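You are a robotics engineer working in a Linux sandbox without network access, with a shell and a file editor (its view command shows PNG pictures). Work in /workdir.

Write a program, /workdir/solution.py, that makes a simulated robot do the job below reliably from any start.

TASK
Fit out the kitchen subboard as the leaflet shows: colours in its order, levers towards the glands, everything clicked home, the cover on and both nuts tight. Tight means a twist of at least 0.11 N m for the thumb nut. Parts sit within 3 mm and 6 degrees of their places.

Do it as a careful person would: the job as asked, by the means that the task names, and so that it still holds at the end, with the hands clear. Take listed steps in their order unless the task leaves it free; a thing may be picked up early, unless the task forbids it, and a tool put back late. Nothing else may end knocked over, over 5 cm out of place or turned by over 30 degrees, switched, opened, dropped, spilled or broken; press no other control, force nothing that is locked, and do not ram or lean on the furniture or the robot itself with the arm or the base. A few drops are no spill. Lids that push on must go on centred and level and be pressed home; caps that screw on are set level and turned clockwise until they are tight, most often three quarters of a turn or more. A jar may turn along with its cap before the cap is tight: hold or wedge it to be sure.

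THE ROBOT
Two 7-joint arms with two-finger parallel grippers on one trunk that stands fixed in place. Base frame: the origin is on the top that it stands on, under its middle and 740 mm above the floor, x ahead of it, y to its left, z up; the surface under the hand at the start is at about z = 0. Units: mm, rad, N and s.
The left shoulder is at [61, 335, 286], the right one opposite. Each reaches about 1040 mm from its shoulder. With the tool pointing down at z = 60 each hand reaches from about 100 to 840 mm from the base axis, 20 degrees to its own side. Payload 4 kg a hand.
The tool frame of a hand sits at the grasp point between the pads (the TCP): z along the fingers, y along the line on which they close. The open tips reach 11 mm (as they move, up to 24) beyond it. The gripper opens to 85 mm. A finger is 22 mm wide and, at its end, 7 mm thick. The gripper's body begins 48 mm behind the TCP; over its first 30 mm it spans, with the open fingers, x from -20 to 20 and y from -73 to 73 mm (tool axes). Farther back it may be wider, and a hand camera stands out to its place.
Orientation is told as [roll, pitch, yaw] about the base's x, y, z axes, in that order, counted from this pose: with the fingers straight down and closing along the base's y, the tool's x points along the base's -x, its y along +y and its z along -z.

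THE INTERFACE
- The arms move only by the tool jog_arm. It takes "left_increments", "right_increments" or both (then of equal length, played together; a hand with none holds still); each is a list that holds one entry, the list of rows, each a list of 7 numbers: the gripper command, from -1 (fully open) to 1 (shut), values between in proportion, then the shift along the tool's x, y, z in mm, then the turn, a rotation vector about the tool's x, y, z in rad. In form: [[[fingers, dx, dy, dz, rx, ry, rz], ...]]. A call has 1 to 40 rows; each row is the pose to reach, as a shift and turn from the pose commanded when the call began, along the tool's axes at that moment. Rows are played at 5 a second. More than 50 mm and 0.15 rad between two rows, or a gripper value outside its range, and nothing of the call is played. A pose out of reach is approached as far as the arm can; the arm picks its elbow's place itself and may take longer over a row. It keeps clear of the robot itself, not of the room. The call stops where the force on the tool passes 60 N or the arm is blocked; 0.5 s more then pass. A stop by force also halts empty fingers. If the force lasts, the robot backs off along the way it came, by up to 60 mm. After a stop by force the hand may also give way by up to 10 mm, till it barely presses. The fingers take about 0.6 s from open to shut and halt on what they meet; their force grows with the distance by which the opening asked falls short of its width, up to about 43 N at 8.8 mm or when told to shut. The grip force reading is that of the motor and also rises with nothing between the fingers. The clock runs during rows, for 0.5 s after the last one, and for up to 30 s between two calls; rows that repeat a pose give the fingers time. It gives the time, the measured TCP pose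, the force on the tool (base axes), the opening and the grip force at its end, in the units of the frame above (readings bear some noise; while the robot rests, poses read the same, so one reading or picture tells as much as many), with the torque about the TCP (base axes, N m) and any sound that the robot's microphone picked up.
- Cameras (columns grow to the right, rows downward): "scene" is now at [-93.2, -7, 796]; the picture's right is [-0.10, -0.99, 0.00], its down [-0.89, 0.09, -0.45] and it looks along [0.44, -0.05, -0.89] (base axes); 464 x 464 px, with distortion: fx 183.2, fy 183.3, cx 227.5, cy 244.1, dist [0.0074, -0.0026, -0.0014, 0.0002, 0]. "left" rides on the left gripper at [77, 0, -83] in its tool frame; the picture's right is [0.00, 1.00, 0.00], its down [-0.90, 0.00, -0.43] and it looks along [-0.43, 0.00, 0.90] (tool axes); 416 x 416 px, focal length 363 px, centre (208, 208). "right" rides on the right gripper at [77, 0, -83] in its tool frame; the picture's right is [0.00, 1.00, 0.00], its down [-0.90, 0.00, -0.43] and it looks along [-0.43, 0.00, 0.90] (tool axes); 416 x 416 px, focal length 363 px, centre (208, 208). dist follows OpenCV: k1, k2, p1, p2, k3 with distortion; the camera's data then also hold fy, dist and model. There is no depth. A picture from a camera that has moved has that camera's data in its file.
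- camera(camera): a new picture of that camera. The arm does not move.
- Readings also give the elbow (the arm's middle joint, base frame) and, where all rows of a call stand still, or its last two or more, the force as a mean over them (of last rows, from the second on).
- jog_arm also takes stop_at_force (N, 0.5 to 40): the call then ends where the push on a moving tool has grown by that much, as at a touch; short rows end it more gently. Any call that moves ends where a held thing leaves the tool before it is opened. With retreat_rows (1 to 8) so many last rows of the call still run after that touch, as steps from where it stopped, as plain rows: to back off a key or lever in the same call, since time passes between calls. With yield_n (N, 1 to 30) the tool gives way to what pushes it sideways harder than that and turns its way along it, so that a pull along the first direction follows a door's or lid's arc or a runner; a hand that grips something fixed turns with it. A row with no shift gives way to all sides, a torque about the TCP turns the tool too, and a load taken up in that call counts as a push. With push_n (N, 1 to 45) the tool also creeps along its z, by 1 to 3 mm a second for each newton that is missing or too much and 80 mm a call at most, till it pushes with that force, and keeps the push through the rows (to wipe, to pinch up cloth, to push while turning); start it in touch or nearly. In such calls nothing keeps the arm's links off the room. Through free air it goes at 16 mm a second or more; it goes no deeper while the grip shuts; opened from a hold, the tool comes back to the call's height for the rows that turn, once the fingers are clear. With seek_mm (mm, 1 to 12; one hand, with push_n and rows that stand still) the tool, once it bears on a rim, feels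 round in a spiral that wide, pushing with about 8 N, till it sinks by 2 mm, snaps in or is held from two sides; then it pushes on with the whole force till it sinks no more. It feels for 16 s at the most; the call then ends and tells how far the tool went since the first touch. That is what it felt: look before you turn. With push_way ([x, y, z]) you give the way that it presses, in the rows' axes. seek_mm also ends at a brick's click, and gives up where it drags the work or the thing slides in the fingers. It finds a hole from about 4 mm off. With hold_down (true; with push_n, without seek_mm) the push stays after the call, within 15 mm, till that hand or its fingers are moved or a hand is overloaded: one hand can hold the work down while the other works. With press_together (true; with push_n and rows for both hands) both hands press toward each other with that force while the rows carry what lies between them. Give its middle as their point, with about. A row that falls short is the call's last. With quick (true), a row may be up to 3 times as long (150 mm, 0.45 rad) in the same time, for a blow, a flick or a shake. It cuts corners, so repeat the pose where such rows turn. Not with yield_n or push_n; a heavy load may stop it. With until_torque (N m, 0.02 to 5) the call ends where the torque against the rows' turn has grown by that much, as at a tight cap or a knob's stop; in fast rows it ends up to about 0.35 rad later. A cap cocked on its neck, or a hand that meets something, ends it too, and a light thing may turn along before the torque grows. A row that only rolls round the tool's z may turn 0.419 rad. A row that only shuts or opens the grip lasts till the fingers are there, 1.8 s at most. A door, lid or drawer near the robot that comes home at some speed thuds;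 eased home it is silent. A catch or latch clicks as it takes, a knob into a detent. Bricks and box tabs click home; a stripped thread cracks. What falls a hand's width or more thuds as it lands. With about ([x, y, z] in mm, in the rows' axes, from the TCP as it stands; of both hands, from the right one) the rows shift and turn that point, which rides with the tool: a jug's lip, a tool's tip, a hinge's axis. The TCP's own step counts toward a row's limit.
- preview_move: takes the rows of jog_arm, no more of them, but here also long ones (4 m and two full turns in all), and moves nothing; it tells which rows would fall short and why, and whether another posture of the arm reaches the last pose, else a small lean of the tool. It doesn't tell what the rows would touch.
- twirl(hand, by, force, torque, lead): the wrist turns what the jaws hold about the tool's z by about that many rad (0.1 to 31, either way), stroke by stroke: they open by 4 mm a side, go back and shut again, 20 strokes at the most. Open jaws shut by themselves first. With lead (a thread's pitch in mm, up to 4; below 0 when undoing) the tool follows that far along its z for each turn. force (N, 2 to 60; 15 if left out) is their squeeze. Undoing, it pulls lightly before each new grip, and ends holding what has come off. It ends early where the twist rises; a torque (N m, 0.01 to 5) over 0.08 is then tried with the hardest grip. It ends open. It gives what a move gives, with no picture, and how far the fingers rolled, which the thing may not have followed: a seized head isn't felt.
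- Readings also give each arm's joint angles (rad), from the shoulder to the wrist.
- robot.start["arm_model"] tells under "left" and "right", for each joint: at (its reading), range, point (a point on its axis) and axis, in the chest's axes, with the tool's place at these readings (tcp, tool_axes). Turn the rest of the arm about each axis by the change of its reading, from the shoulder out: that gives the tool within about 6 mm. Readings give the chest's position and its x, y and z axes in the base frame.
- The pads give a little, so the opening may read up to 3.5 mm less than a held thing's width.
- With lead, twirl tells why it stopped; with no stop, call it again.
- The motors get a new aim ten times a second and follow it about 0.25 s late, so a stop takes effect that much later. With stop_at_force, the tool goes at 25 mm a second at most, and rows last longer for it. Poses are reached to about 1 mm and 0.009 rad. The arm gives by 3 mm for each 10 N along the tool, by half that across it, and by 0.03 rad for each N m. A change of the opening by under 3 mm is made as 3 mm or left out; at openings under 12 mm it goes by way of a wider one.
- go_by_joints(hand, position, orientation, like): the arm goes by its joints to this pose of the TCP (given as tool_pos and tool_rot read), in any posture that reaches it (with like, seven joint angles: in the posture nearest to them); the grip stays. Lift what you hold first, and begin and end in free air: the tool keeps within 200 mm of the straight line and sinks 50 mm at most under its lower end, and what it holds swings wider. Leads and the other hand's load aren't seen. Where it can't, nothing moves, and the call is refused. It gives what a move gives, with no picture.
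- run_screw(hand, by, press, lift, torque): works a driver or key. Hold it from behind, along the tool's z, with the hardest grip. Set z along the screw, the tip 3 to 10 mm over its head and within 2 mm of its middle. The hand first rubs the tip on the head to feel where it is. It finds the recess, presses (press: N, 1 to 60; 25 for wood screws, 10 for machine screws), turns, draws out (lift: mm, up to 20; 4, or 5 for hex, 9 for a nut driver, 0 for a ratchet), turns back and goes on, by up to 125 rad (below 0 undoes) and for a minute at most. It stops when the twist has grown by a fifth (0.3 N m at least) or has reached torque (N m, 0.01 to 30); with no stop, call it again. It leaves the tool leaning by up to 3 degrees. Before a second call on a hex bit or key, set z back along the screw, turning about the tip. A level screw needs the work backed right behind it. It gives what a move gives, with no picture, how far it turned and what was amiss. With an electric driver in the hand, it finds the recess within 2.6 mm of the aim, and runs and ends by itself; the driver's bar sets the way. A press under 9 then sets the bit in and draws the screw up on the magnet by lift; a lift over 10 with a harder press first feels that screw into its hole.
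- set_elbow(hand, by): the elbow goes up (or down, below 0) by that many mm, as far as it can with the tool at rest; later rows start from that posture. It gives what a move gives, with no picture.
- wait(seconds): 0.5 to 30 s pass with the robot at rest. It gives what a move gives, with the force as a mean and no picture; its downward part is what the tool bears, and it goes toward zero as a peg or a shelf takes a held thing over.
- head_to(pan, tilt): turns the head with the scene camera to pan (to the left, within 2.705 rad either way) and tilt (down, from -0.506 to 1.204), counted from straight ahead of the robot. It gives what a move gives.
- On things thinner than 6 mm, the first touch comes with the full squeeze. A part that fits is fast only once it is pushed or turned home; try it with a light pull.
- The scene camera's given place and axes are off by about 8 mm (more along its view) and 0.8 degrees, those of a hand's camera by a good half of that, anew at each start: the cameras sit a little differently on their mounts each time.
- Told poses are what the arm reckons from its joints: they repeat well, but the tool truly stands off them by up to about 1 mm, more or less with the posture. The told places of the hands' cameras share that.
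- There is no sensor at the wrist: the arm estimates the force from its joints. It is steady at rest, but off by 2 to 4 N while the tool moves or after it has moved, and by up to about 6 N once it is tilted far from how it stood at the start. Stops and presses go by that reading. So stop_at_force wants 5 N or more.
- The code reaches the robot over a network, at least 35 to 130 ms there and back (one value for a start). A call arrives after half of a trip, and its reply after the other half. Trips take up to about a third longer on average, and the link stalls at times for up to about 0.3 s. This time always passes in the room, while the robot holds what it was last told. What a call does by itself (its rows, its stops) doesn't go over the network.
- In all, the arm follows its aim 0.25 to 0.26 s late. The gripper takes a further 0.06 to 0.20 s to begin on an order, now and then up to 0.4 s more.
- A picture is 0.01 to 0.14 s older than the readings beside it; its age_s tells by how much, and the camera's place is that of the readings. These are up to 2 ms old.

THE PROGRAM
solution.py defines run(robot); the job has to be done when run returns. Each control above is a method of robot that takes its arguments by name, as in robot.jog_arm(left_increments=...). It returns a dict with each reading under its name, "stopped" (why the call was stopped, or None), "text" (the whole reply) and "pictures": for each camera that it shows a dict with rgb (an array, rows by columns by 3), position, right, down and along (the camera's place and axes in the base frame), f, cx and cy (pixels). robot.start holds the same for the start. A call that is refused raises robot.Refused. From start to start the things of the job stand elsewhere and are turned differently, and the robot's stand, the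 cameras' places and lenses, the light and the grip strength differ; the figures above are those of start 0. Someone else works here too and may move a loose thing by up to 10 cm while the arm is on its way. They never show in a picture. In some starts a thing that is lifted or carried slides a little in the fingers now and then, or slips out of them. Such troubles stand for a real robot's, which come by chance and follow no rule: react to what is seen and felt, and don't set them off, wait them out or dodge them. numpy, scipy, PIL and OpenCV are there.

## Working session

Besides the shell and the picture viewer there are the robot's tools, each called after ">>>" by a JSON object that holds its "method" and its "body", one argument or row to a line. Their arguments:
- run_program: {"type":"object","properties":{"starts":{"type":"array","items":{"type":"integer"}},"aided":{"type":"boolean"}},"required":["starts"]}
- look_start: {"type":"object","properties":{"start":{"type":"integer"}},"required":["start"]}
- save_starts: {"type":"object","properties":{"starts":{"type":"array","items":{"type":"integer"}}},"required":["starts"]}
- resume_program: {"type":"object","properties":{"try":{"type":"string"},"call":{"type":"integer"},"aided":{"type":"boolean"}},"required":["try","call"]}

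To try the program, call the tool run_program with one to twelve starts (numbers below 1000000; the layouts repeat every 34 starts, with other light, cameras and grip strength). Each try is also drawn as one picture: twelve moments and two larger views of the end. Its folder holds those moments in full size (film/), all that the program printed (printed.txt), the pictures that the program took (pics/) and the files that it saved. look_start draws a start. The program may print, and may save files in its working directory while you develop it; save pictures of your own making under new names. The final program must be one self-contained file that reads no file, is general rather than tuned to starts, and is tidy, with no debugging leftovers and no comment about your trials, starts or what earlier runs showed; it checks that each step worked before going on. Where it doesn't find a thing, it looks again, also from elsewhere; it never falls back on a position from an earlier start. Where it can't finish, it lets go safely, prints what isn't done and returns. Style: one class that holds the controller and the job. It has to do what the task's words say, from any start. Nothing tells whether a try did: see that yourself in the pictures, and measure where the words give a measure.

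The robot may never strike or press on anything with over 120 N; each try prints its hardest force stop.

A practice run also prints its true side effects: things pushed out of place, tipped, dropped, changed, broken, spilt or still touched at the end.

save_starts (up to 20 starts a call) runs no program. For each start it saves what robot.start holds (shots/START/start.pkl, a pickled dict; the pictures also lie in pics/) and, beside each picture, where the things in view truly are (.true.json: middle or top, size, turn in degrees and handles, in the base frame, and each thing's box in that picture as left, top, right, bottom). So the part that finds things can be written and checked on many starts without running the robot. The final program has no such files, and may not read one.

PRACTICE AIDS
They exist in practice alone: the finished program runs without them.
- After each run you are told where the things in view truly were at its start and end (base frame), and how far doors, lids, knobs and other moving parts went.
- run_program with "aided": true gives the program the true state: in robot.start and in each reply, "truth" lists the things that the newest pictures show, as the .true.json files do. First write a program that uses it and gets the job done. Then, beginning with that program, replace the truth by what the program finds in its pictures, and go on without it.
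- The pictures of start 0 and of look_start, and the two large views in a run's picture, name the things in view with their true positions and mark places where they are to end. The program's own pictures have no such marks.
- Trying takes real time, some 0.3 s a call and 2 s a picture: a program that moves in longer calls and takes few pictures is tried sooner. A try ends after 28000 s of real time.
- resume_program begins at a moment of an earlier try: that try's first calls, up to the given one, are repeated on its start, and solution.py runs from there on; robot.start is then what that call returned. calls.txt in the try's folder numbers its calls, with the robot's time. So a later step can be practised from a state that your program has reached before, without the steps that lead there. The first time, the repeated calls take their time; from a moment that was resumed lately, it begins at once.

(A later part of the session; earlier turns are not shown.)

```bash
cd /workdir; cat dev/src/50_job.py
```

```text
# ------------------------------------------------------------------------------------------- job

MOST_VIEWS = 20
NUT_TORQUE = 0.3
# What ends an attempt: a check that fails, or a reckoning that has nothing to go on.
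TROUBLES = (RuntimeError, ValueError, IndexError)


def require(condition, trouble):
    """Ends the attempt at hand unless something holds."""
    if not condition:
        raise RuntimeError(trouble)


def name_of(thing):
    return COLOUR_NAMES[thing.tint] + thing.shape.name


def is_sure(thing):
    return thing.inspected or thing.score > 0.42


class Fitter:
    """The controller and the job."""

    def __init__(self, robot):
        self.robot = robot
        self.reading = dict(robot.start)
        chest = pose(self.reading["chest position"])
        chest[:3, :3] = np.transpose(self.reading["chest axes"])
        self.arms = [Record(hand=hand, chain=chain_of(self.reading["arm_model"][hand], chest), aim=self.tool(hand),
                            mount=None, opening=WIDEST_OPENING, held=None, exit=[], parked=False, setbacks=[])
                     for hand in SHOULDERS]
        self.enclosure = self.leaflet = self.cells = self.outlooks = None
        self.steps = leaflet_steps()
        self.seated, self.loose, self.last_seen, self.empty_places = [], [], [], []
        self.clicks, self.random = 0, np.random.default_rng(0)

    # ---- readings and short moves

    def call(self, control, **arguments):
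        try:
            reply = getattr(self.robot, control)(**arguments)
        except self.robot.Refused as refusal:
            raise RuntimeError(f"the robot refused {control}") from refusal
        self.reading.update(reply)
        self.clicks += "snap" in (reply.get("heard") or "")
        return reply

    def tool(self, hand):
        """The measured pose of a hand."""
        tool = pose(self.reading[hand + "_tool_pos"])
        tool[:3, :3] = Rotation.from_euler("xyz", self.reading[hand + "_tool_rot"]).as_matrix()
        return tool @ TOOL_DOWN

    def check_load(self, arm):
        """Ends the attempt if what a hand held has slipped out or toppled in the fingers."""
        held, reading = arm.held, arm.hand + "_gripper_width"
        if held and (self.reading["stopped"] and held.rough or not held.rough and self.reading[reading] < held.width - 5):
            self.call("wait", seconds=1)
        width = self.reading[reading]
        if held and width < 4:
            self.last_seen.append(self.tool(arm.hand)[:3, 3])
            arm.held = None
            raise RuntimeError(f"the {name_of(held)} slipped out")
        if held and not held.rough and width < held.width - 5:
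            held.rough = True
            raise RuntimeError(f"the {name_of(held)} has toppled in the fingers")

    def follow(self, arm, poses, rest=1, **options):
        """Moves a hand straight through poses. Returns whether it got to the last one without a stop."""
        rows = [row for leg in zip([arm.aim] + poses, poses) for row in between(*leg, 30)] + poses[-1:] * rest
        steps = [inverse(arm.aim) @ row for row in rows[:40]]
        grip = 1 - 2 * arm.opening / WIDEST_OPENING
        increments = [[grip, *step[:3, 3].tolist(), *turn_of(step).tolist()] for step in steps]
        stopped = self.call("jog_arm", **{arm.hand + "_increments": [increments]}, **options)["stopped"]
        arm.aim, arm.parked = self.tool(arm.hand), False
        distance, angle = apart(poses[-1], arm.aim)
        if not stopped and distance < 1.8 and angle < 0.016:
            error = inverse(poses[-1]) @ arm.aim
            arm.aim = poses[-1] @ pose(0.3 * error[:3, 3], 0.3 * turn_of(error))
        self.check_load(arm)
        return not stopped and distance < 4 and angle < 0.04

    def set_opening(self, arm, opening):
        if opening != arm.opening:
            arm.opening = min(opening, WIDEST_OPENING)
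            self.follow(arm, [arm.aim])

    def creep(self, arm, poses):
        """Moves a hand through poses near other things, and ends the attempt where it is held up."""
        arrived = self.follow(arm, poses, stop_at_force=10)
        if not arrived and math.dist(arm.aim[:3, 3], poses[-1][:3, 3]) > 3:
            arm.setbacks.append(poses[-1])
            raise RuntimeError("the hand was held up on its way")

    def withdraw(self, arm):
        """Takes a hand back up from among the things on the table."""
        higher = [tool for tool in arm.exit if tool[2, 3] > arm.aim[2, 3] + 1]
        if higher:
            self.follow(arm, higher)
        arm.exit = []

    def settle(self, arm, frame):
        """Brings what a hand holds to a pose as exactly as the arm can."""
        goal, corners = frame @ inverse(arm.held.pose), arm.held.shape.outline
        for _ in range(2):
            arm.aim = self.tool(arm.hand)
            errors = moved(arm.aim @ arm.held.pose, corners) - moved(frame, corners)
            if abs(errors[:, :2]).max() < 0.6:
                return
            self.follow(arm, [goal], stop_at_force=10)

    def press(self, arm, force, seconds):
        """Presses straight down, a little harder still if a click is due and doesn't come, and eases off."""
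        self.follow(arm, [arm.aim], rest=5 * seconds, push_n=force, push_way=(-arm.aim[2, :3]).tolist())
        if force == CLICK_FORCE and not self.clicks:
            self.follow(arm, [pose(-depth * Z) @ arm.aim for depth in (1, 2, 3)], rest=4)
        for _ in range(3):
            left = self.reading[arm.hand + "_wrist_force"][2]
            if left > 6:
                self.follow(arm, [pose(0.35 * left * Z) @ arm.aim])

    # ---- the room

    def body(self, things):
        """The robot's trunk, the enclosure with what is in it, the leaflet and some loose things."""
        things = [self.enclosure, self.leaflet] + self.seated + things
        return joined([TRUNK] + [placed(thing.pose, thing.shape.body) for thing in things])

    def others(self, thing):
        return [other for other in self.loose if other is not thing]

    def scene(self, loose, slack=0.0):
        """All that a hand must keep clear of, grown by margins, with points along its edges."""
        things = [(thing, 1.2 - slack) for thing in [self.enclosure] + self.seated]
        things += [(self.leaflet, 8 - slack)] + [(thing, 3 - slack) for thing in loose]
        bodies = [grown(placed(thing.pose, thing.shape.body), margin) for thing, margin in things]
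        bodies += [grown(TRUNK, 7 - slack), grown(TABLE_TOP, 1 - slack), grown(placed(self.enclosure.pose, WALLS), 20)]
        return Record(body=joined(bodies), bare=self.body(loose), rail=self.enclosure.pose[:3, 0],
                      around={arm.hand: self.around(arm) for arm in self.arms},
                      points=np.vstack([moved(thing.pose, thing.shape.outline) for thing, _ in things]),
                      margins=np.concatenate([np.full(len(thing.shape.outline), margin) for thing, margin in things]))

    def arm_now(self, arm, whole=True):
        """An arm as it stands, with its whole hand or only the fingers."""
        hand = hand_model(round(min(self.reading[arm.hand + "_gripper_width"], WIDEST_OPENING)))
        return arm_body(arm.hand, self.reading[arm.hand + "_elbow"], self.tool(arm.hand),
                        hand.body if whole else hand.fingers)

    def around(self, arm):
        """What stands in an arm's way high over the table: the tall things, and the other arm where it waits."""
        other = next(other for other in self.arms if other is not arm)
        home = self.home(other)
        elbow = postures(other.hand, home[None])[2][-1, 0]
        return Record(tall=self.tall_things(), rival=arm_body(other.hand, elbow, home, hand_model(85).body))

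    def home(self, arm):
        """Where a hand waits: folded away to its own side, as far as the walls allow."""
        goals = [drawn_in(arm.hand, MIRROR[arm.hand] * angle, radius=280 if angle > 0.8 else 210)
                 for angle in np.radians(np.arange(-25, 96, 10))]
        walls = placed(self.enclosure.pose, WALLS)
        room = [gaps(walls, moved(goal, hand_model(85).sparse)).min() > 20 for goal in goals[1:]]
        return goals[(room + [False]).index(False)]

    def tall_things(self):
        things = [self.leaflet] + [thing for thing in self.loose if thing.stray]
        return joined([TRUNK, placed(self.enclosure.pose, WALLS)] + [placed(thing.pose, thing.shape.body) for thing in things])

    def on_free_table(self, points):
        """Which points lie over the table, beside the enclosure and the leaflet."""
        x, y, _ = moved(inverse(self.enclosure.pose), points).T
        across, back, _ = moved(inverse(self.leaflet.pose), points).T
        inside = (TABLE_X[0] < x) & (x < TABLE_X[1]) & (TABLE_Y[0] < y) & (y < TABLE_Y[1] - 10)
        return inside & ((abs(x) > 140) | (abs(y) > 90)) & ((abs(across) > 210) | (back < 0) | (back > 193))

    # ---- long moves

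    def leeway(self, arm, angles, world):
        """How much room an arm and its load have to spare at some joint angles."""
        shoulder, elbow, wrist, tool = limbs(arm.chain, angles)
        points = hand_model(round(arm.held.width if arm.held else arm.opening)).sparse
        if arm.held:
            points = np.vstack([points, moved(arm.held.pose, arm.held.shape.outline)])
        points = moved(tool, points)
        upper_arm, forearm = np.linspace(shoulder, elbow, 10), np.linspace(elbow, wrist, 8)
        to_own_arm = np.linalg.norm(points[::4, None] - upper_arm[:7], axis=2).min()
        to_links = gaps(world, np.vstack([upper_arm[5:], forearm]), 90).min()
        return min(points[:, 2].min() - TRAVEL_HEIGHT, gaps(world, points).min() - 15, to_links - 58, to_own_arm - 75)

    def waypoints(self, arm, goal, start, end, extra):
        """Postures that may help an arm from one to another: raised, drawn in, and some taken at random."""
        tools = [pose(lift * Z) @ tool for tool in (arm.aim, goal) for lift in (50, 120, 220)]
        for share, lift in itertools.product((1 / 3, 1 / 2, 2 / 3), (5, 30)):
            tool = limbs(arm.chain, start + share * (end - start))[3]
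            tools.append(pose((arm.aim + share * (goal - arm.aim) - tool)[2, 3] * Z + lift * Z) @ tool)
        ends = [bearing_of(arm.hand, tool) for tool in (arm.aim, goal)]
        for bearing, yaw in ends + [np.mean(ends, 0)]:
            tools += [drawn_in(arm.hand, bearing, yaw + turn, *place) for turn in (-1.5, 0, 1.5, 3)
                      for place in ((190, 300), (290, 340), (330, 170), (480, 200), (430, 380))]
        for share in self.random.uniform(-0.4, 1.4, extra).clip(0, 1):
            change = self.random.normal((0, -0.25, 0, 0, 0, 0, 0), (0.25, 0.25, 0, 0.3, 0.3, 0.3, 0.3))
            tools.append(limbs(arm.chain, start + share * (end - start) + change)[3])
        angles, ease, _ = postures(arm.hand, np.array(tools))
        return angles[ease > 0]

    def route(self, arm, goal, extra=0):
        """Joint angles that lead an arm to a pose, with nothing in the way from each to the next."""
        world = joined([self.tall_things()] + [self.arm_now(other) for other in self.arms if other is not arm])
        start, end = np.array(self.reading[arm.hand + "_joint angles"]), postures(arm.hand, goal[None])[0][0]
        least = min(self.leeway(arm, start, world), self.leeway(arm, end, world), 0) - 3
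        nodes = np.array([start, end] + [row for row in self.waypoints(arm, goal, start, end, extra)
                                         if self.leeway(arm, row, world) > least])
        changes = abs(nodes[:, None] - nodes)
        levels = np.array([limbs(arm.chain, row)[3][2, 3] for row in nodes]) * bool(arm.held)
        costs = changes.max(2) + 0.15 * changes.sum(2) + 0.3 + abs(levels[:, None] - levels) / 150

        @lru_cache(None)
        def is_clear(first, second):
            rows = np.linspace(nodes[first], nodes[second], math.ceil(changes[first, second].max() / 0.06) + 1)
            return all(self.leeway(arm, row, world) > least for row in rows)

        while (onward := dijkstra(costs, indices=1, return_predecessors=True)[1])[0] >= 0:
            path = [0]
            while path[-1] != 1:
                path.append(onward[path[-1]])
            blocked = next((leg for leg in zip(path, path[1:]) if not is_clear(*leg)), None)
            if not blocked:
                return nodes[path]
            costs[blocked] = costs[blocked[::-1]] = np.inf
        if not extra:
            return self.route(arm, goal, 120)
        arm.setbacks.append(goal)
        raise RuntimeError("no clear way for the arm was found")

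    def reach(self, arm, angles, tool=None, splits=3):
        """Moves an arm to some joint angles; in halves if the robot won't go there in one sweep."""
        tool = limbs(arm.chain, angles)[3] if tool is None else tool
        orientation = Rotation.from_matrix((tool @ TOOL_DOWN)[:3, :3]).as_euler("xyz")
        try:
            self.call("go_by_joints", hand=arm.hand, position=tool[:3, 3].tolist(),
                      orientation=orientation.tolist(), like=angles.tolist())
        except RuntimeError:
            half_way = (angles + self.reading[arm.hand + "_joint angles"]) / 2
            return splits and self.reach(arm, half_way, None, splits - 1) and self.reach(arm, angles, tool, splits - 1)
        arm.aim, arm.parked = self.tool(arm.hand), False
        self.check_load(arm)
        distance, angle = apart(tool, arm.aim)
        return distance < 5 and angle < 0.05

    def swing(self, arm, goal):
        """Takes a hand through free air to a pose, by its joints."""
        route, stations = self.route(arm, goal), []
        for first, second in zip(route, route[1:]):
            count = max(1, math.ceil(max(abs(second - first)[:2].max(), abs(second - first)[4] / 1.5) / 1.2))
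            stations += list(np.linspace(first, second, count + 1)[1:])
        if not (all(self.reach(arm, angles) for angles in stations[:-1]) and self.reach(arm, stations[-1], goal)):
            arm.setbacks.append(goal)
            raise RuntimeError("the arm didn't get where it should")

    def travel(self, arm, goal):
        """Takes a hand to a pose, with the other arm out of the way."""
        for other in self.arms:
            if other is not arm:
                self.park(other)
        self.swing(arm, goal)

    def park(self, arm):
        if not arm.parked:
            self.swing(arm, self.home(arm))
            arm.parked = True

    def seconds_to(self, arm, angles):
        """About how long an arm takes to get to each of some postures."""
        changes = abs(angles - self.reading[arm.hand + "_joint angles"]).max(1)
        return 6 + changes / 0.35 + 15 * arm.parked

    # ---- looking

    def picture(self, arm):
        """A view from a hand's camera."""
        view = view_of(self.call("camera", camera=arm.hand)["pictures"][arm.hand])
        view.tool = self.tool(arm.hand)
        if arm.mount is None:
            arm.mount, arm.lens = inverse(view.tool) @ view.camera, view
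< truncated lines 286-639 >
...d]
            costs += np.min(options + [np.full(len(frames), 90)], 0)
            order = np.argsort(costs)
            handy = (k for k in order[:500] if not onward or any(
                np.isfinite(option[k]) and access(arm.hand, scene, model, lying[k], grasp.poses[0], grasp.widths[0])
                for (arm, grasp), option in zip(onward, options)))
            turns = np.array(model.symmetries[::max(model.folds // 2, 1)])[:1 if up[2] else 2]
            for some in list(itertools.islice(handy, 80)), order[:1600:11]:
                goals = (frames[some, None] @ turns).reshape(-1, 4, 4)
                if len(goals) and (move := self.transfer(scene, model, thing, arms, grasps, goals,
                                                         np.repeat(costs[some], len(turns)))):
                    return move
        return None

    def dumping(self, model, frame, thing, arms, grasps):
        """The best move that lowers a thing to the open table just as it hangs, to lie as it will."""
        scene = self.scene(self.others(thing))
        spots, costs = self.open_spots(model, thing, scene)
        scene.bare = TRUNK
        free = (k for k in np.argsort(grasps.costs)
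                if not (thing and is_cramped(scene, frame @ grasps.poses[k], grasps.widths[k] + 7.5)))
        grasps, best = some_of(grasps, list(itertools.islice(free, 400))), np.argsort(costs)[:10]
        rests = [pose(10 * Z, k * math.tau / 8 * Z) @ resting(model, frame[2, :3]) for k in range(8)]
        goals = np.array([pose(spot) @ rest for spot in spots[best] for rest in rests])
        if len(goals) and (move := self.transfer(scene, model, thing, arms, grasps, goals, np.repeat(costs[best], 8))):
            move.rough = True
            return move
        return None

    def freeing(self, thing, step, depth=2):
        """A move that takes a thing into the open, or else one that takes away what hinders that."""
        model, grasps = thing.shape, GRASPS[thing.shape.name]
        if move := self.staging(model, thing, self.arms, grasps, step):
            return move
        if depth and (move := self.staging(model, thing, self.arms, grasps, loose=[])):
            for other in self.others(thing):
                if not access(move.arm.hand, self.scene([other]), model, thing.pose, move.grasp, move.width):
                    if clearing := self.freeing(other, None, depth - 1):
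                        return clearing
        return None if model is COVER else self.dumping(model, thing.pose, thing, self.arms, rough_grasps(thing))

    def plan(self, step):
        """The next move for a step: to the seat if there is one, else one that prepares for that."""
        things = [thing for thing in self.loose if thing.stray]
        if not things:
            things = self.candidates(step)[:sum(name_of(other) == name_of(step) for other in self.steps)]
            if moves := [move for thing in things if (move := self.seating(step, thing, self.arms))]:
                return min(moves, key=lambda move: move.cost)
        for thing in things:
            if move := self.freeing(thing, step if thing.shape is step.shape else None):
                return move
        self.forget(things[0])
        raise RuntimeError(f"no way to take hold of the {name_of(things[0])} was found")

    # ---- handling

    def approach(self, move):
        """Brings a hand over a thing and looks at it once more. Returns the thing and the access to it."""
        arm, known = move.arm, move.thing
        hover = outlook = move.take.empty[-1]
        if known.stray:
            self.travel(arm, hover)
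            return known, move.take
        ray = middle_of(known) - (hover @ arm.mount)[:3, 3]
        if ray[2] > -0.7 * np.linalg.norm(ray) or ray @ (hover @ arm.mount)[:3, 2] < 0.92 * np.linalg.norm(ray):
            _, outlook = next(self.close_views(middle_of(known), self.others(known), [arm], 1), (arm, hover))
        self.set_opening(arm, WIDEST_OPENING)
        self.travel(arm, outlook)
        self.take_stock([self.picture(arm)], known)
        matches = [(apart(thing.pose @ turn, known.pose), thing, thing.pose @ turn)
                   for thing in self.candidates(known) for turn in known.shape.symmetries]
        matches = [(angle, thing, frame) for (distance, angle), thing, frame in matches if distance < 20 and angle < 0.3]
        require(matches, f"the {name_of(known)} wasn't where it had been")
        _, thing, frame = min(matches, key=lambda match: match[0])
        take = access(arm.hand, self.scene(self.others(thing), 0.7), thing.shape, frame, move.grasp, move.width)
        require(take, f"the {name_of(thing)} couldn't be taken as planned")
        if outlook is not hover:
            self.travel(arm, take.empty[-1])
        return thing, take

    def pick(self, move):
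        """Takes hold of a thing and lifts it."""
        arm, (thing, take) = move.arm, self.approach(move)
        self.set_opening(arm, take.opening)
        arm.exit = take.empty
        try:
            self.creep(arm, take.empty[::-1])
            error = inverse(take.tool) @ self.tool(arm.hand)
            self.set_opening(arm, 0)
            width = self.reading[arm.hand + "_gripper_width"]
            require(width > 5 if move.rough else -4.5 < width - move.width < 2.5, f"the fingers missed the {name_of(thing)}")
        except RuntimeError:
            self.set_opening(arm, take.opening)
            self.forget(thing)
            self.empty_places.append(middle_of(thing))
            arm.setbacks.append(take.tool)
            raise
        grasp = move.grasp @ pose(error[:3, 3] * (1, 0, 1), turn_of(error) * Y)
        arm.held = Record(shape=thing.shape, tint=thing.tint, width=move.width, pose=inverse(grasp), looks=None,
                          rough=move.rough or thing.stray)
        self.loose, arm.exit = self.others(thing), take.loaded
        if not arm.held.rough:
            self.measure(arm)
        self.withdraw(arm)

    def release(self, arm, put):
        """Lets go of a thing and takes the hand away."""
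        arm.held, arm.exit = None, put.empty
        self.set_opening(arm, put.opening)
        self.withdraw(arm)

    def lower(self, arm, frame, beyond):
        """Lowers a load towards a pose till it touches. Returns how far over that pose it then is."""
        self.follow(arm, [pose(-beyond * Z) @ frame @ inverse(arm.held.pose)], stop_at_force=7)
        return self.height_over(arm, frame)

    def height_over(self, arm, frame):
        return (self.tool(arm.hand) @ arm.held.pose - frame)[2, 3]

    def put_down(self, move):
        """Sets what a hand holds down on the table. What it holds only roughly has to be looked for there."""
        arm, held, put, frame = move.arm, move.arm.held, move.put, move.put.frame
        self.travel(arm, put.loaded[-1])
        if not held.rough:
            self.measure(arm)
            scene, grasp = self.scene(self.loose, 1), inverse(held.pose)
            ways = (access(arm.hand, scene, held.shape, pose(lift * Z) @ frame, grasp, held.width) for lift in (0, 1.5, 3))
            require(put := next(filter(None, ways), None), f"the {name_of(held)} has slid in the fingers")
        arm.exit = put.loaded
        self.creep(arm, put.loaded[::-1])
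        if self.lower(arm, frame, 25 if held.rough else 10) > 4 and not held.rough:
            arm.setbacks.append(put.tool)
            raise RuntimeError("something is in the way on the table")
        if held.rough:
            self.last_seen.append(frame[:3, 3])
        else:
            self.loose.append(as_lying(held, pose(-RELEASE_HEIGHT * Z) @ frame))
        self.release(arm, put)

    def line_up(self, arm, step, frame):
        """Measures a load and the enclosure from where the hand is. Returns the access to the seat."""
        view, held = self.measure(arm), arm.held
        enclosure = self.enclosure_in(view, [Record(shape=held.shape, pose=view.tool @ held.pose)])
        put = access(arm.hand, self.scene(self.loose, 1), held.shape, frame, inverse(held.pose), held.width, step)
        require(put, f"the {name_of(held)} has slid in the fingers")
        return put, enclosure @ inverse(self.enclosure.pose) @ frame

    def enter(self, move, offset):
        """Lines a load up just over its seat, some way off it, and takes it home. Returns the access if it went."""
        arm, step = move.arm, move.step
        put, seat = self.line_up(arm, step, move.put.frame)
        shift = self.enclosure.pose[:3, :3] @ (min(step.aside, 0.4) + offset[0], offset[1], step.entry)
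        arm.exit = [pose(step.entry * Z) @ put.tool] + put.loaded[1:]
        self.settle(arm, pose(shift) @ seat)
        self.clicks = 0
        if self.lower(arm, pose(shift * (1, 1, 0)) @ seat, 2) > step.early + 1.5:
            self.press(arm, 14, 2)
        if self.height_over(arm, seat) < step.early + 1.5 or self.clicks:
            if step.shape is NUT:
                return put
            self.press(arm, step.force, 4)
            if self.clicks if step.force == CLICK_FORCE else self.height_over(arm, seat) < 3:
                return put
        self.follow(arm, [pose((step.entry - self.height_over(arm, seat)) * Z) @ arm.aim])
        return None

    def insert(self, move):
        """Takes what a hand holds to its seat and home."""
        arm, step, held = move.arm, move.step, move.arm.held
        self.travel(arm, move.put.loaded[-1])
        put, seat = self.line_up(arm, step, move.put.frame)
        arm.exit = put.loaded[1:]
        entry = pose(step.aside * self.enclosure.pose[:3, 0] + step.entry * Z) @ seat @ inverse(held.pose)
        self.creep(arm, [pose((arm.aim - entry)[2, 3] * Z) @ entry, entry])
        tries = (self.enter(move, offset) for offset in ((0, 0), (0, 0), (1.2, 0), (-1.2, 0), (0, 1), (0, -1)))
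        put = next(filter(None, tries), None)
        held.rough = not put
        require(put, f"the {name_of(step)} didn't go in")
        done = step.shape is not NUT or self.tighten(arm)
        self.release(arm, put)
        part = Record(shape=step.shape, tint=step.tint, pose=move.put.frame, step=step)
        self.set_opening(arm, WIDEST_OPENING)
        if not (done and self.verified(part, [self.picture(arm)])):
            self.last_seen.append(middle_of(part))
            raise RuntimeError(f"the {name_of(step)} isn't in its place")
        self.seated.append(part)
        self.steps.pop(0)

    def verified(self, part, views):
        """Whether some views, or else closer ones from other sides, show a part in its seat."""
        things = [self.enclosure] + [thing for thing in self.seated + self.loose if thing is not part]
        world = joined([placed(thing.pose, thing.shape.body) for thing in things])
        for view in itertools.chain(views, self.look_round(middle_of(part), self.loose, 4)):
            prepare(view, self.enclosure.pose)
            if sits_right([view], part, world):
                return True
        return False

    def tighten(self, arm):
        """Turns a nut that sits on its stud down. Returns whether a further try found it tight."""
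        arm.held = None
        for _ in range(9):
            reply = self.call("twirl", hand=arm.hand, by=31, force=15, torque=NUT_TORQUE, lead=1.0)
            arm.aim, arm.opening = self.tool(arm.hand), self.reading[arm.hand + "_gripper_width"]
            if reply["stopped"] and reply["fingers rolled"] < 1:
                return True
        return False

    def let_go(self, arm):
        """Lowers a load till it touches whatever is under it, and lets go."""
        start, opening = arm.aim, arm.held.width + 8
        self.last_seen.append(start[:3, 3])
        arm.held = None
        self.follow(arm, [pose(-start[2, 3] * Z) @ start], stop_at_force=7)
        self.set_opening(arm, opening)
        self.follow(arm, [start])

    def recover(self):
        """Gets the hands back up and empty after an attempt has failed."""
        for arm in self.arms:
            for _ in range(4):
                try:
                    self.withdraw(arm)
                    if held := arm.held:
                        grasp = only(inverse(held.pose), held.width)
                        step = self.steps[0] if self.steps[0].shape is held.shape else None
                        move = (self.staging(held.shape, None, [arm], grasp, step)
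                                or self.dumping(held.shape, arm.aim @ held.pose, None, [arm], grasp))
                        require(move, "no room to set a part down was found")
                        held.rough |= move.rough
                        self.put_down(move)
                except TROUBLES as trouble:
                    self.note(trouble)
            if arm.held:
                self.let_go(arm)

    # ---- the job

    def recheck_glands(self):
        """Takes up again the steps of glands that have come out of their notches, which don't click."""
        glands = [part for part in self.seated if part.shape is GLAND]
        views = list(self.look_round(np.mean([middle_of(part) for part in glands], 0), self.loose, 1))
        for part in glands:
            if not self.verified(part, views):
                self.seated = [other for other in self.seated if other is not part]
                self.steps.insert(0, part.step)
                self.last_seen.append(middle_of(part))

    def attempt(self, step):
        """Makes one move for a step."""
        move = self.plan(step)
        self.pick(move)
        if move.step:
            self.insert(move)
        else:
            self.put_down(move)

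    def fit(self, step):
        """Works at a step till it is done."""
        searches = 0
        for _ in range(20):
            try:
                if self.last_seen or any(other is step for other in self.missing()):
                    self.search()
                searches += not self.candidates(step)
                require(self.candidates(step), f"no {name_of(step)} was found")
                self.attempt(step)
            except TROUBLES as trouble:
                self.note(trouble)
                self.recover()
            if not self.steps or self.steps[0] is not step:
                return
            require(searches < 2, f"no {name_of(step)} was found")
        raise RuntimeError(f"the {name_of(step)} couldn't be fitted")

    def note(self, trouble):
        print(f"Trying again: {trouble}.")

    def run(self):
        try:
            self.survey()
            while self.steps:
                if self.steps[0].shape is COVER:
                    self.recheck_glands()
                self.fit(self.steps[0])
        except TROUBLES as trouble:
            print(f"Stopped: {trouble}. Not done: {', '.join(map(name_of, self.steps))}.")
        for arm in self.arms if self.enclosure else ():
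            with suppress(*TROUBLES):
                self.park(arm)


def run(robot):
    Fitter(robot).run()
```

```bash
cd /workdir; sed -n 283,645p dev/src/50_job.py
```

```text
        view.tool = self.tool(arm.hand)
        if arm.mount is None:
            arm.mount, arm.lens = inverse(view.tool) @ view.camera, view
        view.camera = view.tool @ arm.mount
        view.colours = np.float32(view.rgb) @ OPPONENTS.T
        view.robot = depth_map(view, joined([TRUNK] + [self.arm_now(other, other is not arm) for other in self.arms]), 3)
        return view

    def viewpoints(self, arm, points, distances, slants, turns):
        """Tool poses from which a hand's camera has one of some points in the middle of its picture."""
        tools, around = [], self.around(arm)
        for point, distance, slant, turn in itertools.product(points, distances, slants, range(turns)):
            tool = turned(Z, turn * math.tau / turns) @ turned(Y, 0.4445 - slant) @ TOOL_DOWN
            camera = tool @ NOMINAL_MOUNT
            tools.append(pose(point - distance * camera[:3, 2] - camera[:3, 3]) @ tool)
        tools = np.array(tools)
        tools = tools[(postures(arm.hand, tools)[1] > 10) & roomy(arm.hand, tools, around)]
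        hands = ((tool, moved(tool, hand_model(85).sparse)) for tool in tools)
        return [tool for tool, hand in hands if hand[:, 2].min() > HOVER_HEIGHT and gaps(around.tall, hand).min() > 25]

    def look_from(self, arm, tool):
        """A view from a tool pose; None if the arm can't get there."""
        try:
            self.set_opening(arm, WIDEST_OPENING)
            self.travel(arm, tool)
        except RuntimeError:
            return None
        return self.picture(arm)

    def find_enclosure(self):
        """Finds the enclosure and the leaflet with the head camera."""
        view = view_of(self.call("camera", camera="scene")["pictures"]["scene"])
        found = spot_enclosure(view)
        choices = [(*spot_leaflet(view, way), way) for way in (found, found @ turned(Z, math.pi))]
        _, leaflet, enclosure = max(choices, key=lambda choice: choice[0])
        self.enclosure, self.leaflet = Record(shape=ENCLOSURE, pose=enclosure), Record(shape=LEAFLET, pose=leaflet)

    def calibrate(self, arm):
        """Finds a hand camera's true mount and the enclosure's pose from views that differ much."""
        middle = moved(self.enclosure.pose, 20 * Z)
        tools = np.array(self.viewpoints(arm, [middle], (270, 370), (-0.25, 0, 0.25, 0.45, 0.7), 16))
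        cameras = tools @ NOMINAL_MOUNT
        tools = tools[cast(self.tall_things(), cameras[:, :3, 3], cameras[:, :3, 2], 25)[0] > 380]
        traits = np.c_[tools[:, :3, 0], 1.6 * tools[:, :3, 2], tools[:, 2, 3] / 200]
        chosen, views = [tools[:, 2, 2].argmin()], []
        for count in (7, 11, 16):
            while len(chosen) < count:
                chosen.append(np.linalg.norm(traits[:, None] - traits[chosen], axis=2).min(1).argmax())
            left = list(tools[chosen[len(views):]])
            while left:
                nearest = self.seconds_to(arm, postures(arm.hand, np.array(left))[0]).argmin()
                views.append(self.look_from(arm, left.pop(nearest)))
            usable = [view for view in views if view]
            first = calibrated(usable, arm.mount, self.enclosure.pose)
            if second := first and calibrated(usable, *first):
                arm.mount, self.enclosure.pose = second
                return usable
        raise RuntimeError(f"the {arm.hand} camera didn't find the enclosure")

    def first_views(self):
        """Finds the enclosure with the head camera, turned elsewhere if need be, and then with the hands' cameras."""
        for arm in self.arms:
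            goal = drawn_in(arm.hand, *bearing_of(arm.hand, arm.aim), height=380)
            self.follow(arm, [pose((380 - arm.aim[2, 3]) * Z) @ arm.aim, goal])
        for pan in (0.3, -0.3, 0):
            try:
                self.find_enclosure()
                return [view for arm in self.arms for view in self.calibrate(arm)]
            except TROUBLES as trouble:
                self.note(trouble)
            for arm in self.arms:
                self.park(arm)
            self.call("head_to", pan=pan, tilt=1.05)
        raise RuntimeError("the enclosure wasn't found")

    def survey(self):
        """Finds the enclosure, the leaflet and the parts."""
        views = self.first_views()
        near = [view for view in views if in_sight(view, moved(self.leaflet.pose, LEAFLET.outline)).mean() > 0.12]
        if near:
            frame = best_nearby(near, LEAFLET, self.leaflet.pose, np.arange(-24, 25, 2), np.radians(np.arange(-4, 4.1, 0.5)))
            self.leaflet.pose = fitted(near, LEAFLET, frame, (6, 4, 2))
        cells = moved(self.enclosure.pose, grid(np.arange(-660, 661, 40), np.arange(-380, 441, 40), [15]))
        self.cells = cells[self.on_free_table(cells)]
        self.outlooks = [self.outlooks_of(arm) for arm in self.arms]
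        for count in range(len(views)):
            self.take_stock(views[:count + 1])
        self.explore(40, views, [])

    def covered(self, view, world):
        """Which cells of the table a view shows well."""
        rays = view.camera[:3, 3] - self.cells
        steep = rays[:, 2] > 0.72 * np.linalg.norm(rays, axis=1)
        seen = steep & within(view, projected(view, self.cells), 25)
        seen[seen] = in_sight(view, self.cells[seen], world)
        return seen

    def outlooks_of(self, arm):
        """Poses from which a hand may look over the table, and the cells that each shows."""
        points = moved(self.enclosure.pose, grid(np.linspace(-560, 560, 9), np.linspace(-300, 340, 6), [0]))
        tools = np.array(self.viewpoints(arm, points, (330, 440), (0.05, 0.3, 0.55), 6))
        angles, world, cells = postures(arm.hand, tools)[0], grown(self.tall_things(), 6), []
        for tool, row in zip(tools, angles):
            shoulder, elbow, wrist, _ = limbs(arm.chain, row)
            own = [beam(shoulder, elbow, 60), beam(elbow, wrist, 55), placed(tool, hand_model(85).fingers)]
            view = Record(camera=tool @ arm.mount, focal=arm.lens.focal, centre=arm.lens.centre,
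                          size=arm.lens.size, robot=NO_ROBOT)
            cells.append(self.covered(view, joined([world] + own)))
        return Record(arm=arm, tools=tools, angles=angles, cells=np.array(cells, np.float32))

    def take_stock(self, views, doubted=None):
        """Brings the map of loose things up to date with the last of some views.

        A thing that isn't found again stays, unless the bare table shows in its place or it lies where a
        doubted one did.
        """
        view, fixed = views[-1], self.body([])
        prepare(view, self.enclosure.pose)
        expected, kept = [], []
        for thing in self.loose:
            weak = not thing.stray and (doubted is not None and overlap(thing, doubted) or is_gone(view, thing, fixed))
            if weak or not thing.stray and in_sight(view, moved(thing.pose, thing.shape.outline), fixed).mean() > 0.7:
                expected.append((thing, weak))
            else:
                kept.append(thing)
        found = sightings(views, self.body(kept), self.on_free_table, [thing for thing, _ in expected])
        for thing, weak in expected:
            again = [other for other in found if overlap(other, thing)]
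            for other in again:
                if other.shape is thing.shape:
                    other.tint, other.inspected = other.tint or thing.tint, thing.inspected
                    other.score = max(other.score, thing.score)
            if not again and weak:
                self.last_seen.append(middle_of(thing))
            elif not again:
                kept.append(thing)
        self.loose = kept + found

    def candidates(self, step):
        """The loose things that may serve for a step, the surest first."""
        things = [thing for thing in self.loose if thing.shape is step.shape and thing.tint == step.tint]
        return sorted(things, key=lambda thing: -thing.score)

    def missing(self):
        """The steps for which no part is known."""
        names = [name_of(step) for step in self.steps]
        known = [name_of(thing) for thing in self.loose if is_sure(thing)]
        return [step for k, step in enumerate(self.steps) if known.count(names[k]) < names[:k + 1].count(names[k])]

    def forget(self, thing):
        """Takes a thing off the map, so that it is looked for anew."""
        self.loose = self.others(thing)
        self.last_seen.append(middle_of(thing))

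    def explore(self, most_views, views, places):
        """Looks over the table till all parts are known, first near some places. Adds to the views so far."""
        distances = np.linalg.norm(self.cells - self.enclosure.pose[:3, 3], axis=1)
        chances = 0.1 + np.exp(-(distances / 600) ** 4)
        for place in places:
            chances += 40 * np.exp(-(np.linalg.norm((self.cells - place)[:, :2], axis=1) / 110) ** 2)
        for view in views:
            chances[self.covered(view, self.body([]))] *= 0.25
        appeal = [np.ones(len(outlook.tools)) for outlook in self.outlooks]
        for _ in range(most_views):
            if not (missing := self.missing()):
                break
            unsure = [thing for thing in self.loose for step in missing if thing.shape is step.shape
                      and not thing.inspected and (thing.tint is None if step.tint != thing.tint else not is_sure(thing))]
            if unsure:
                self.inspect(max(unsure, key=lambda thing: thing.score))
                continue
            merits = [weights * (outlook.cells @ chances) / self.seconds_to(outlook.arm, outlook.angles)
                      for outlook, weights in zip(self.outlooks, appeal)]
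            side = int(np.argmax([merit.max() for merit in merits]))
            outlook, tool = self.outlooks[side], self.outlooks[side].tools[merits[side].argmax()]
            appeal[side] *= 1 - np.exp(-((outlook.tools - tool)[:, :3] ** 2 @ (2, 2, 2, 1e-4)).sum(1))
            if view := self.look_from(outlook.arm, tool):
                views[:] = views[-MOST_VIEWS:] + [view]
                self.take_stock(views)
                chances[self.covered(view, self.body([]))] *= 0.25

    def close_views(self, middle, loose, arms, count, distances=(220, 290, 380)):
        """Arms and tool poses for looking at a point past some things, each from another side."""
        world = self.body(loose)
        choices = [(arm, tool) for arm in arms
                   for tool in self.viewpoints(arm, [middle], distances, (-0.2, 0.1, 0.3, 0.5, 0.7), 10)]
        cameras = np.array([tool @ arm.mount for arm, tool in choices]).reshape(-1, 4, 4)
        ranges, rays = np.linalg.norm(cameras[:, :3, 3] - middle, axis=1), cameras[:, :3, 2]
        costs = np.array([self.seconds_to(arm, postures(arm.hand, tool[None])[0])[0] for arm, tool in choices])
        costs += ranges / 6 + 60 * rays[:, 2] + 200 * (cast(world, cameras[:, :3, 3], rays, 6)[0] < ranges - 20)
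        for _ in choices[:count]:
            best = costs.argmin()
            costs += 50 * np.exp(-(np.linalg.norm(rays - rays[best], axis=1) / 0.35) ** 2)
            yield choices[best]

    def look_round(self, middle, loose, count, distances=(220, 290, 380)):
        """Views of a point from several sides, each taken when it is asked for."""
        choices = self.close_views(middle, loose, self.arms, count, distances)
        return (view for choice in choices if (view := self.look_from(*choice)))

    def inspect(self, thing):
        """Makes sure what a thing is and how it lies. One that hides its colour is taken for a missing one."""
        views = list(self.look_round(middle_of(thing), self.others(thing), 2))
        for count in range(len(views)):
            self.take_stock(views[:count + 1], thing if count == len(views) - 1 else None)
        for other in self.loose:
            if other is thing or overlap(other, thing):
                tints = (step.tint for step in self.missing() if step.shape is other.shape)
                other.tint, other.inspected = other.tint or next(tints, None), True

    def hunt(self, place):
        """Looks closely round a place for missing parts that lie askew, on or in other things.

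        Those that are plain to see go on the map. Returns the best guesses for the others.
        """
        inward = (self.enclosure.pose[:3, 3] - place) * (1, 1, 0)
        middle = place * (1, 1, 0) + inward * 70 / max(np.linalg.norm(inward), 140) + 45 * Z
        views, guesses = list(self.look_round(middle, self.loose, 5, (280, 350))), []
        for count in range(len(views)):
            self.take_stock(views[:count + 1])
        self.loose = [thing for thing in self.loose if not is_refuted(views, thing, self.body(self.others(thing)))]
        for step in sorted(self.missing(), key=lambda step: -step.shape.radius)[:3 * (len(views) > 2)]:
            for stray in strays_in(views, middle, step, joined([self.body(self.loose), TABLE_TOP])):
                if stray.inspected or all(math.dist(middle_of(stray), spot) > 20 for spot in self.empty_places):
                    (self.loose if stray.inspected else guesses).append(stray)
                    break
        return [stray for stray in guesses if stray.score > 0.12]

    def search(self):
        """Finds parts that have slipped or been moved: on the open table if they are there, else by hunting."""
        places, views, guesses = self.last_seen or [self.enclosure.pose[:3, 3]], [], []
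        for turn, count in enumerate((3, 8, 8, 12, 12)):
            self.explore(count, views, places)
            for stray in guesses:
                if name_of(stray) in map(name_of, self.missing()):
                    stray.inspected = True
                    self.loose.append(stray)
            if not self.missing():
                break
            guesses = self.hunt(places[-1 - turn % len(places)] + self.random.normal(0, 25 * turn, 3))
        self.last_seen = []

    def measure(self, arm):
        """Finds how a hand holds its load; after the first time, by how it looked then. Returns the view."""
        view, held = self.picture(arm), arm.held
        fingers = placed(view.tool, hand_model(round(held.width)).fingers)
        world, frame = joined([grown(fingers, 0.7), self.body(self.loose)]), view.tool @ held.pose
        close = Record(**vars(view) | {"robot": NO_ROBOT})
        if held.looks:
            frame = found_in_fingers(close, held.looks, frame, world)
        else:
            frame = fitted([close], held.shape, frame, (1.5, 1, 0.6), HELD_FAST, world, view.tool[:3, [2, 0, 1]])
            held.looks = photographed(close, held.shape, frame, world)
        held.pose = inverse(view.tool) @ frame
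        return view

    def enclosure_in(self, view, things):
        """The enclosure's pose as a close view shows it, which cancels the arm's own small errors."""
        bodies = [placed(thing.pose, thing.shape.body) for thing in self.seated + things]
        world = grown(joined(bodies), 1.5)
        return fitted([view], ENCLOSURE, self.enclosure.pose, (1.5, 1, 0.6), NEARLY_KNOWN, world)

    # ---- planning

    def efforts(self, arm, frames, grasps, tilt_cost):
        """The cost of each grasp of a thing at each of some poses, which all have the same side up."""
        tilts = tilts_over_table(frames[0], grasps)
        usable = np.nonzero(np.isfinite(tilts))[0]
        result = np.full((len(frames), len(tilts)), np.inf)
        if len(usable):
            tools = (frames[:, None] @ grasps.poses[usable]).reshape(-1, 4, 4)
            ease = postures(arm.hand, tools)[1]
            costs = np.where(ease > 0, 8 * np.exp(-abs(ease) / 15), np.inf)
            for tool in arm.setbacks:
                costs += 20 * np.exp(-((tools - tool)[:, :3] ** 2 @ (10, 10, 10, 1e-4)).sum(1))
            result[:, usable] = costs.reshape(len(frames), -1) + tilt_cost * tilts[usable] ** 2
        return result

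    def transfer(self, scene, model, thing, arms, grasps, goals, goal_costs, step=None):
        """The best move that takes a thing, or what is in hand already, to one of some poses."""
        options = []
        for number, arm in enumerate(arms):
            taking = grasps.costs + (self.efforts(arm, thing.pose[None], grasps, 14)[0] if thing else 0)
            usable = np.nonzero(np.isfinite(taking))[0]
            putting = self.efforts(arm, goals, some_of(grasps, usable), 40 if step else 14)
            totals = taking[usable] + goal_costs[:, None] + putting + 2 * arm.parked
            goal, index = np.nonzero(np.isfinite(totals))
            options += zip(totals[goal, index].tolist(), [number] * len(goal), goal.tolist(), usable[index].tolist())

        @lru_cache(None)
        def way(number, goal, index):
            frame, seating = (thing.pose, None) if goal is None else (goals[goal], step)
            return access(arms[number].hand, scene, model, frame, grasps.poses[index], grasps.widths[index], seating)

        @lru_cache(None)
        def cramped(goal, index):
            frame = thing.pose if goal is None else goals[goal]
            return is_cramped(scene, frame @ grasps.poses[index], grasps.widths[index])

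        @lru_cache(None)
        def snug(index):
            return is_snug(model, grasps.poses[index], grasps.widths[index])

        moves = []
        for cost, number, goal, index in sorted(options):
            if len(moves) > 7 or moves and cost > moves[0].cost or way.cache_info().misses > 3000:
                break
            if thing and cramped(None, index) or cramped(goal, index) or not arms[number].held and snug(index):
                continue
            take = way(number, None, index) if thing else None
            if (take or not thing) and (put := way(number, goal, index)):
                moves.append(Record(arm=arms[number], thing=thing, grasp=grasps.poses[index], take=take, put=put,
                                    width=grasps.widths[index], step=step, rough=False,
                                    cost=cost + put.cost + (take.cost if take else 0)))
                moves.sort(key=lambda move: move.cost)
        return moves[0] if moves else None

    def seating(self, step, thing, arms):
        """The best move that takes a thing straight to a step's seat."""
        grasps = GRASPS[step.shape.name]
        usable = tilts_over_table(step.seat, grasps) < (0.06 if step.shape is NUT else MOST_SEATING_TILT)
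        if step.shape is NUT:
            usable &= np.linalg.norm(grasps.poses[:, :2, 3], axis=1) < 1.5
        seats = self.enclosure.pose @ step.seat @ np.array(step.shape.symmetries)
        scene = self.scene(self.others(thing) if thing else [])
        return self.transfer(scene, step.shape, thing, arms, some_of(grasps, usable), seats, np.zeros(len(seats)), step)

    def open_spots(self, model, thing, scene):
        """Places on the table with room for a thing, and costs for those that are tight or awkward."""
        spots = moved(self.enclosure.pose, grid(np.arange(-500, 501, 40), np.arange(-340, 261, 40), [RELEASE_HEIGHT]))
        world = joined([scene.bare, self.tall_things()])
        room = np.min([gaps(world, spots + height * Z, 300) for height in (0, 25, 90)], 0) - model.radius
        spans = np.linalg.norm((spots[:, None] - list(SHOULDERS.values()))[..., :2], axis=2)
        costs = 20 * np.exp(-abs(room) / 25) + (((spans - 460) / 110) ** 2).sum(1) + np.maximum(240 - spots[:, 0], 0) / 6
        if thing:
            costs += 15 * np.exp(-(np.linalg.norm(spots - middle_of(thing), axis=1) / 100) ** 2)
        return spots[room > 8], costs[room > 8]

    def onward_grasps(self, step, rest):
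        """By which arms and grasps a part goes on from a resting pose: to its seat, or upright."""
        if rest[2, 2] > 0.9:
            moves = [self.seating(step, None, [arm]) for arm in self.arms]
            return [(move.arm, only(move.grasp, move.width, move.cost)) for move in moves if move]
        grasps = GRASPS[step.shape.name]
        costs = grasps.costs + 14 * sum(tilts_over_table(frame, grasps) ** 2 for frame in (rest, pose(RELEASE_HEIGHT * Z)))
        return [(arm, some_of(grasps, [costs.argmin()])) for arm in self.arms if np.isfinite(costs.min())]

    def staging(self, model, thing, arms, grasps, step=None, loose=None):
        """The best move that sets a thing down in the open: upright if it can, and handy for a step."""
        scene = self.scene(self.others(thing) if loose is None else loose)
        spots, spot_costs = self.open_spots(model, thing, scene)
        for up in model.ups if len(spots) else ():
            rests = [turned(Z, k * math.tau / 12) @ resting(model, up) for k in range(12)]
            frames = np.array([pose(spot) @ rest for spot in spots for rest in rests])
            lying, costs = pose(-RELEASE_HEIGHT * Z) @ frames, np.repeat(spot_costs, len(rests))
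            onward = self.onward_grasps(step, rests[0]) if step else []
            options = [grasp.costs[0] + self.efforts(arm, lying, grasp, 14)[:, 0] for arm, grasp in onward]
            costs += np.min(options + [np.full(len(frames), 90)], 0)
            order = np.argsort(costs)
            handy = (k for k in order[:500] if not onward or any(
                np.isfinite(option[k]) and access(arm.hand, scene, model, lying[k], grasp.poses[0], grasp.widths[0])
                for (arm, grasp), option in zip(onward, options)))
            turns = np.array(model.symmetries[::max(model.folds // 2, 1)])[:1 if up[2] else 2]
```

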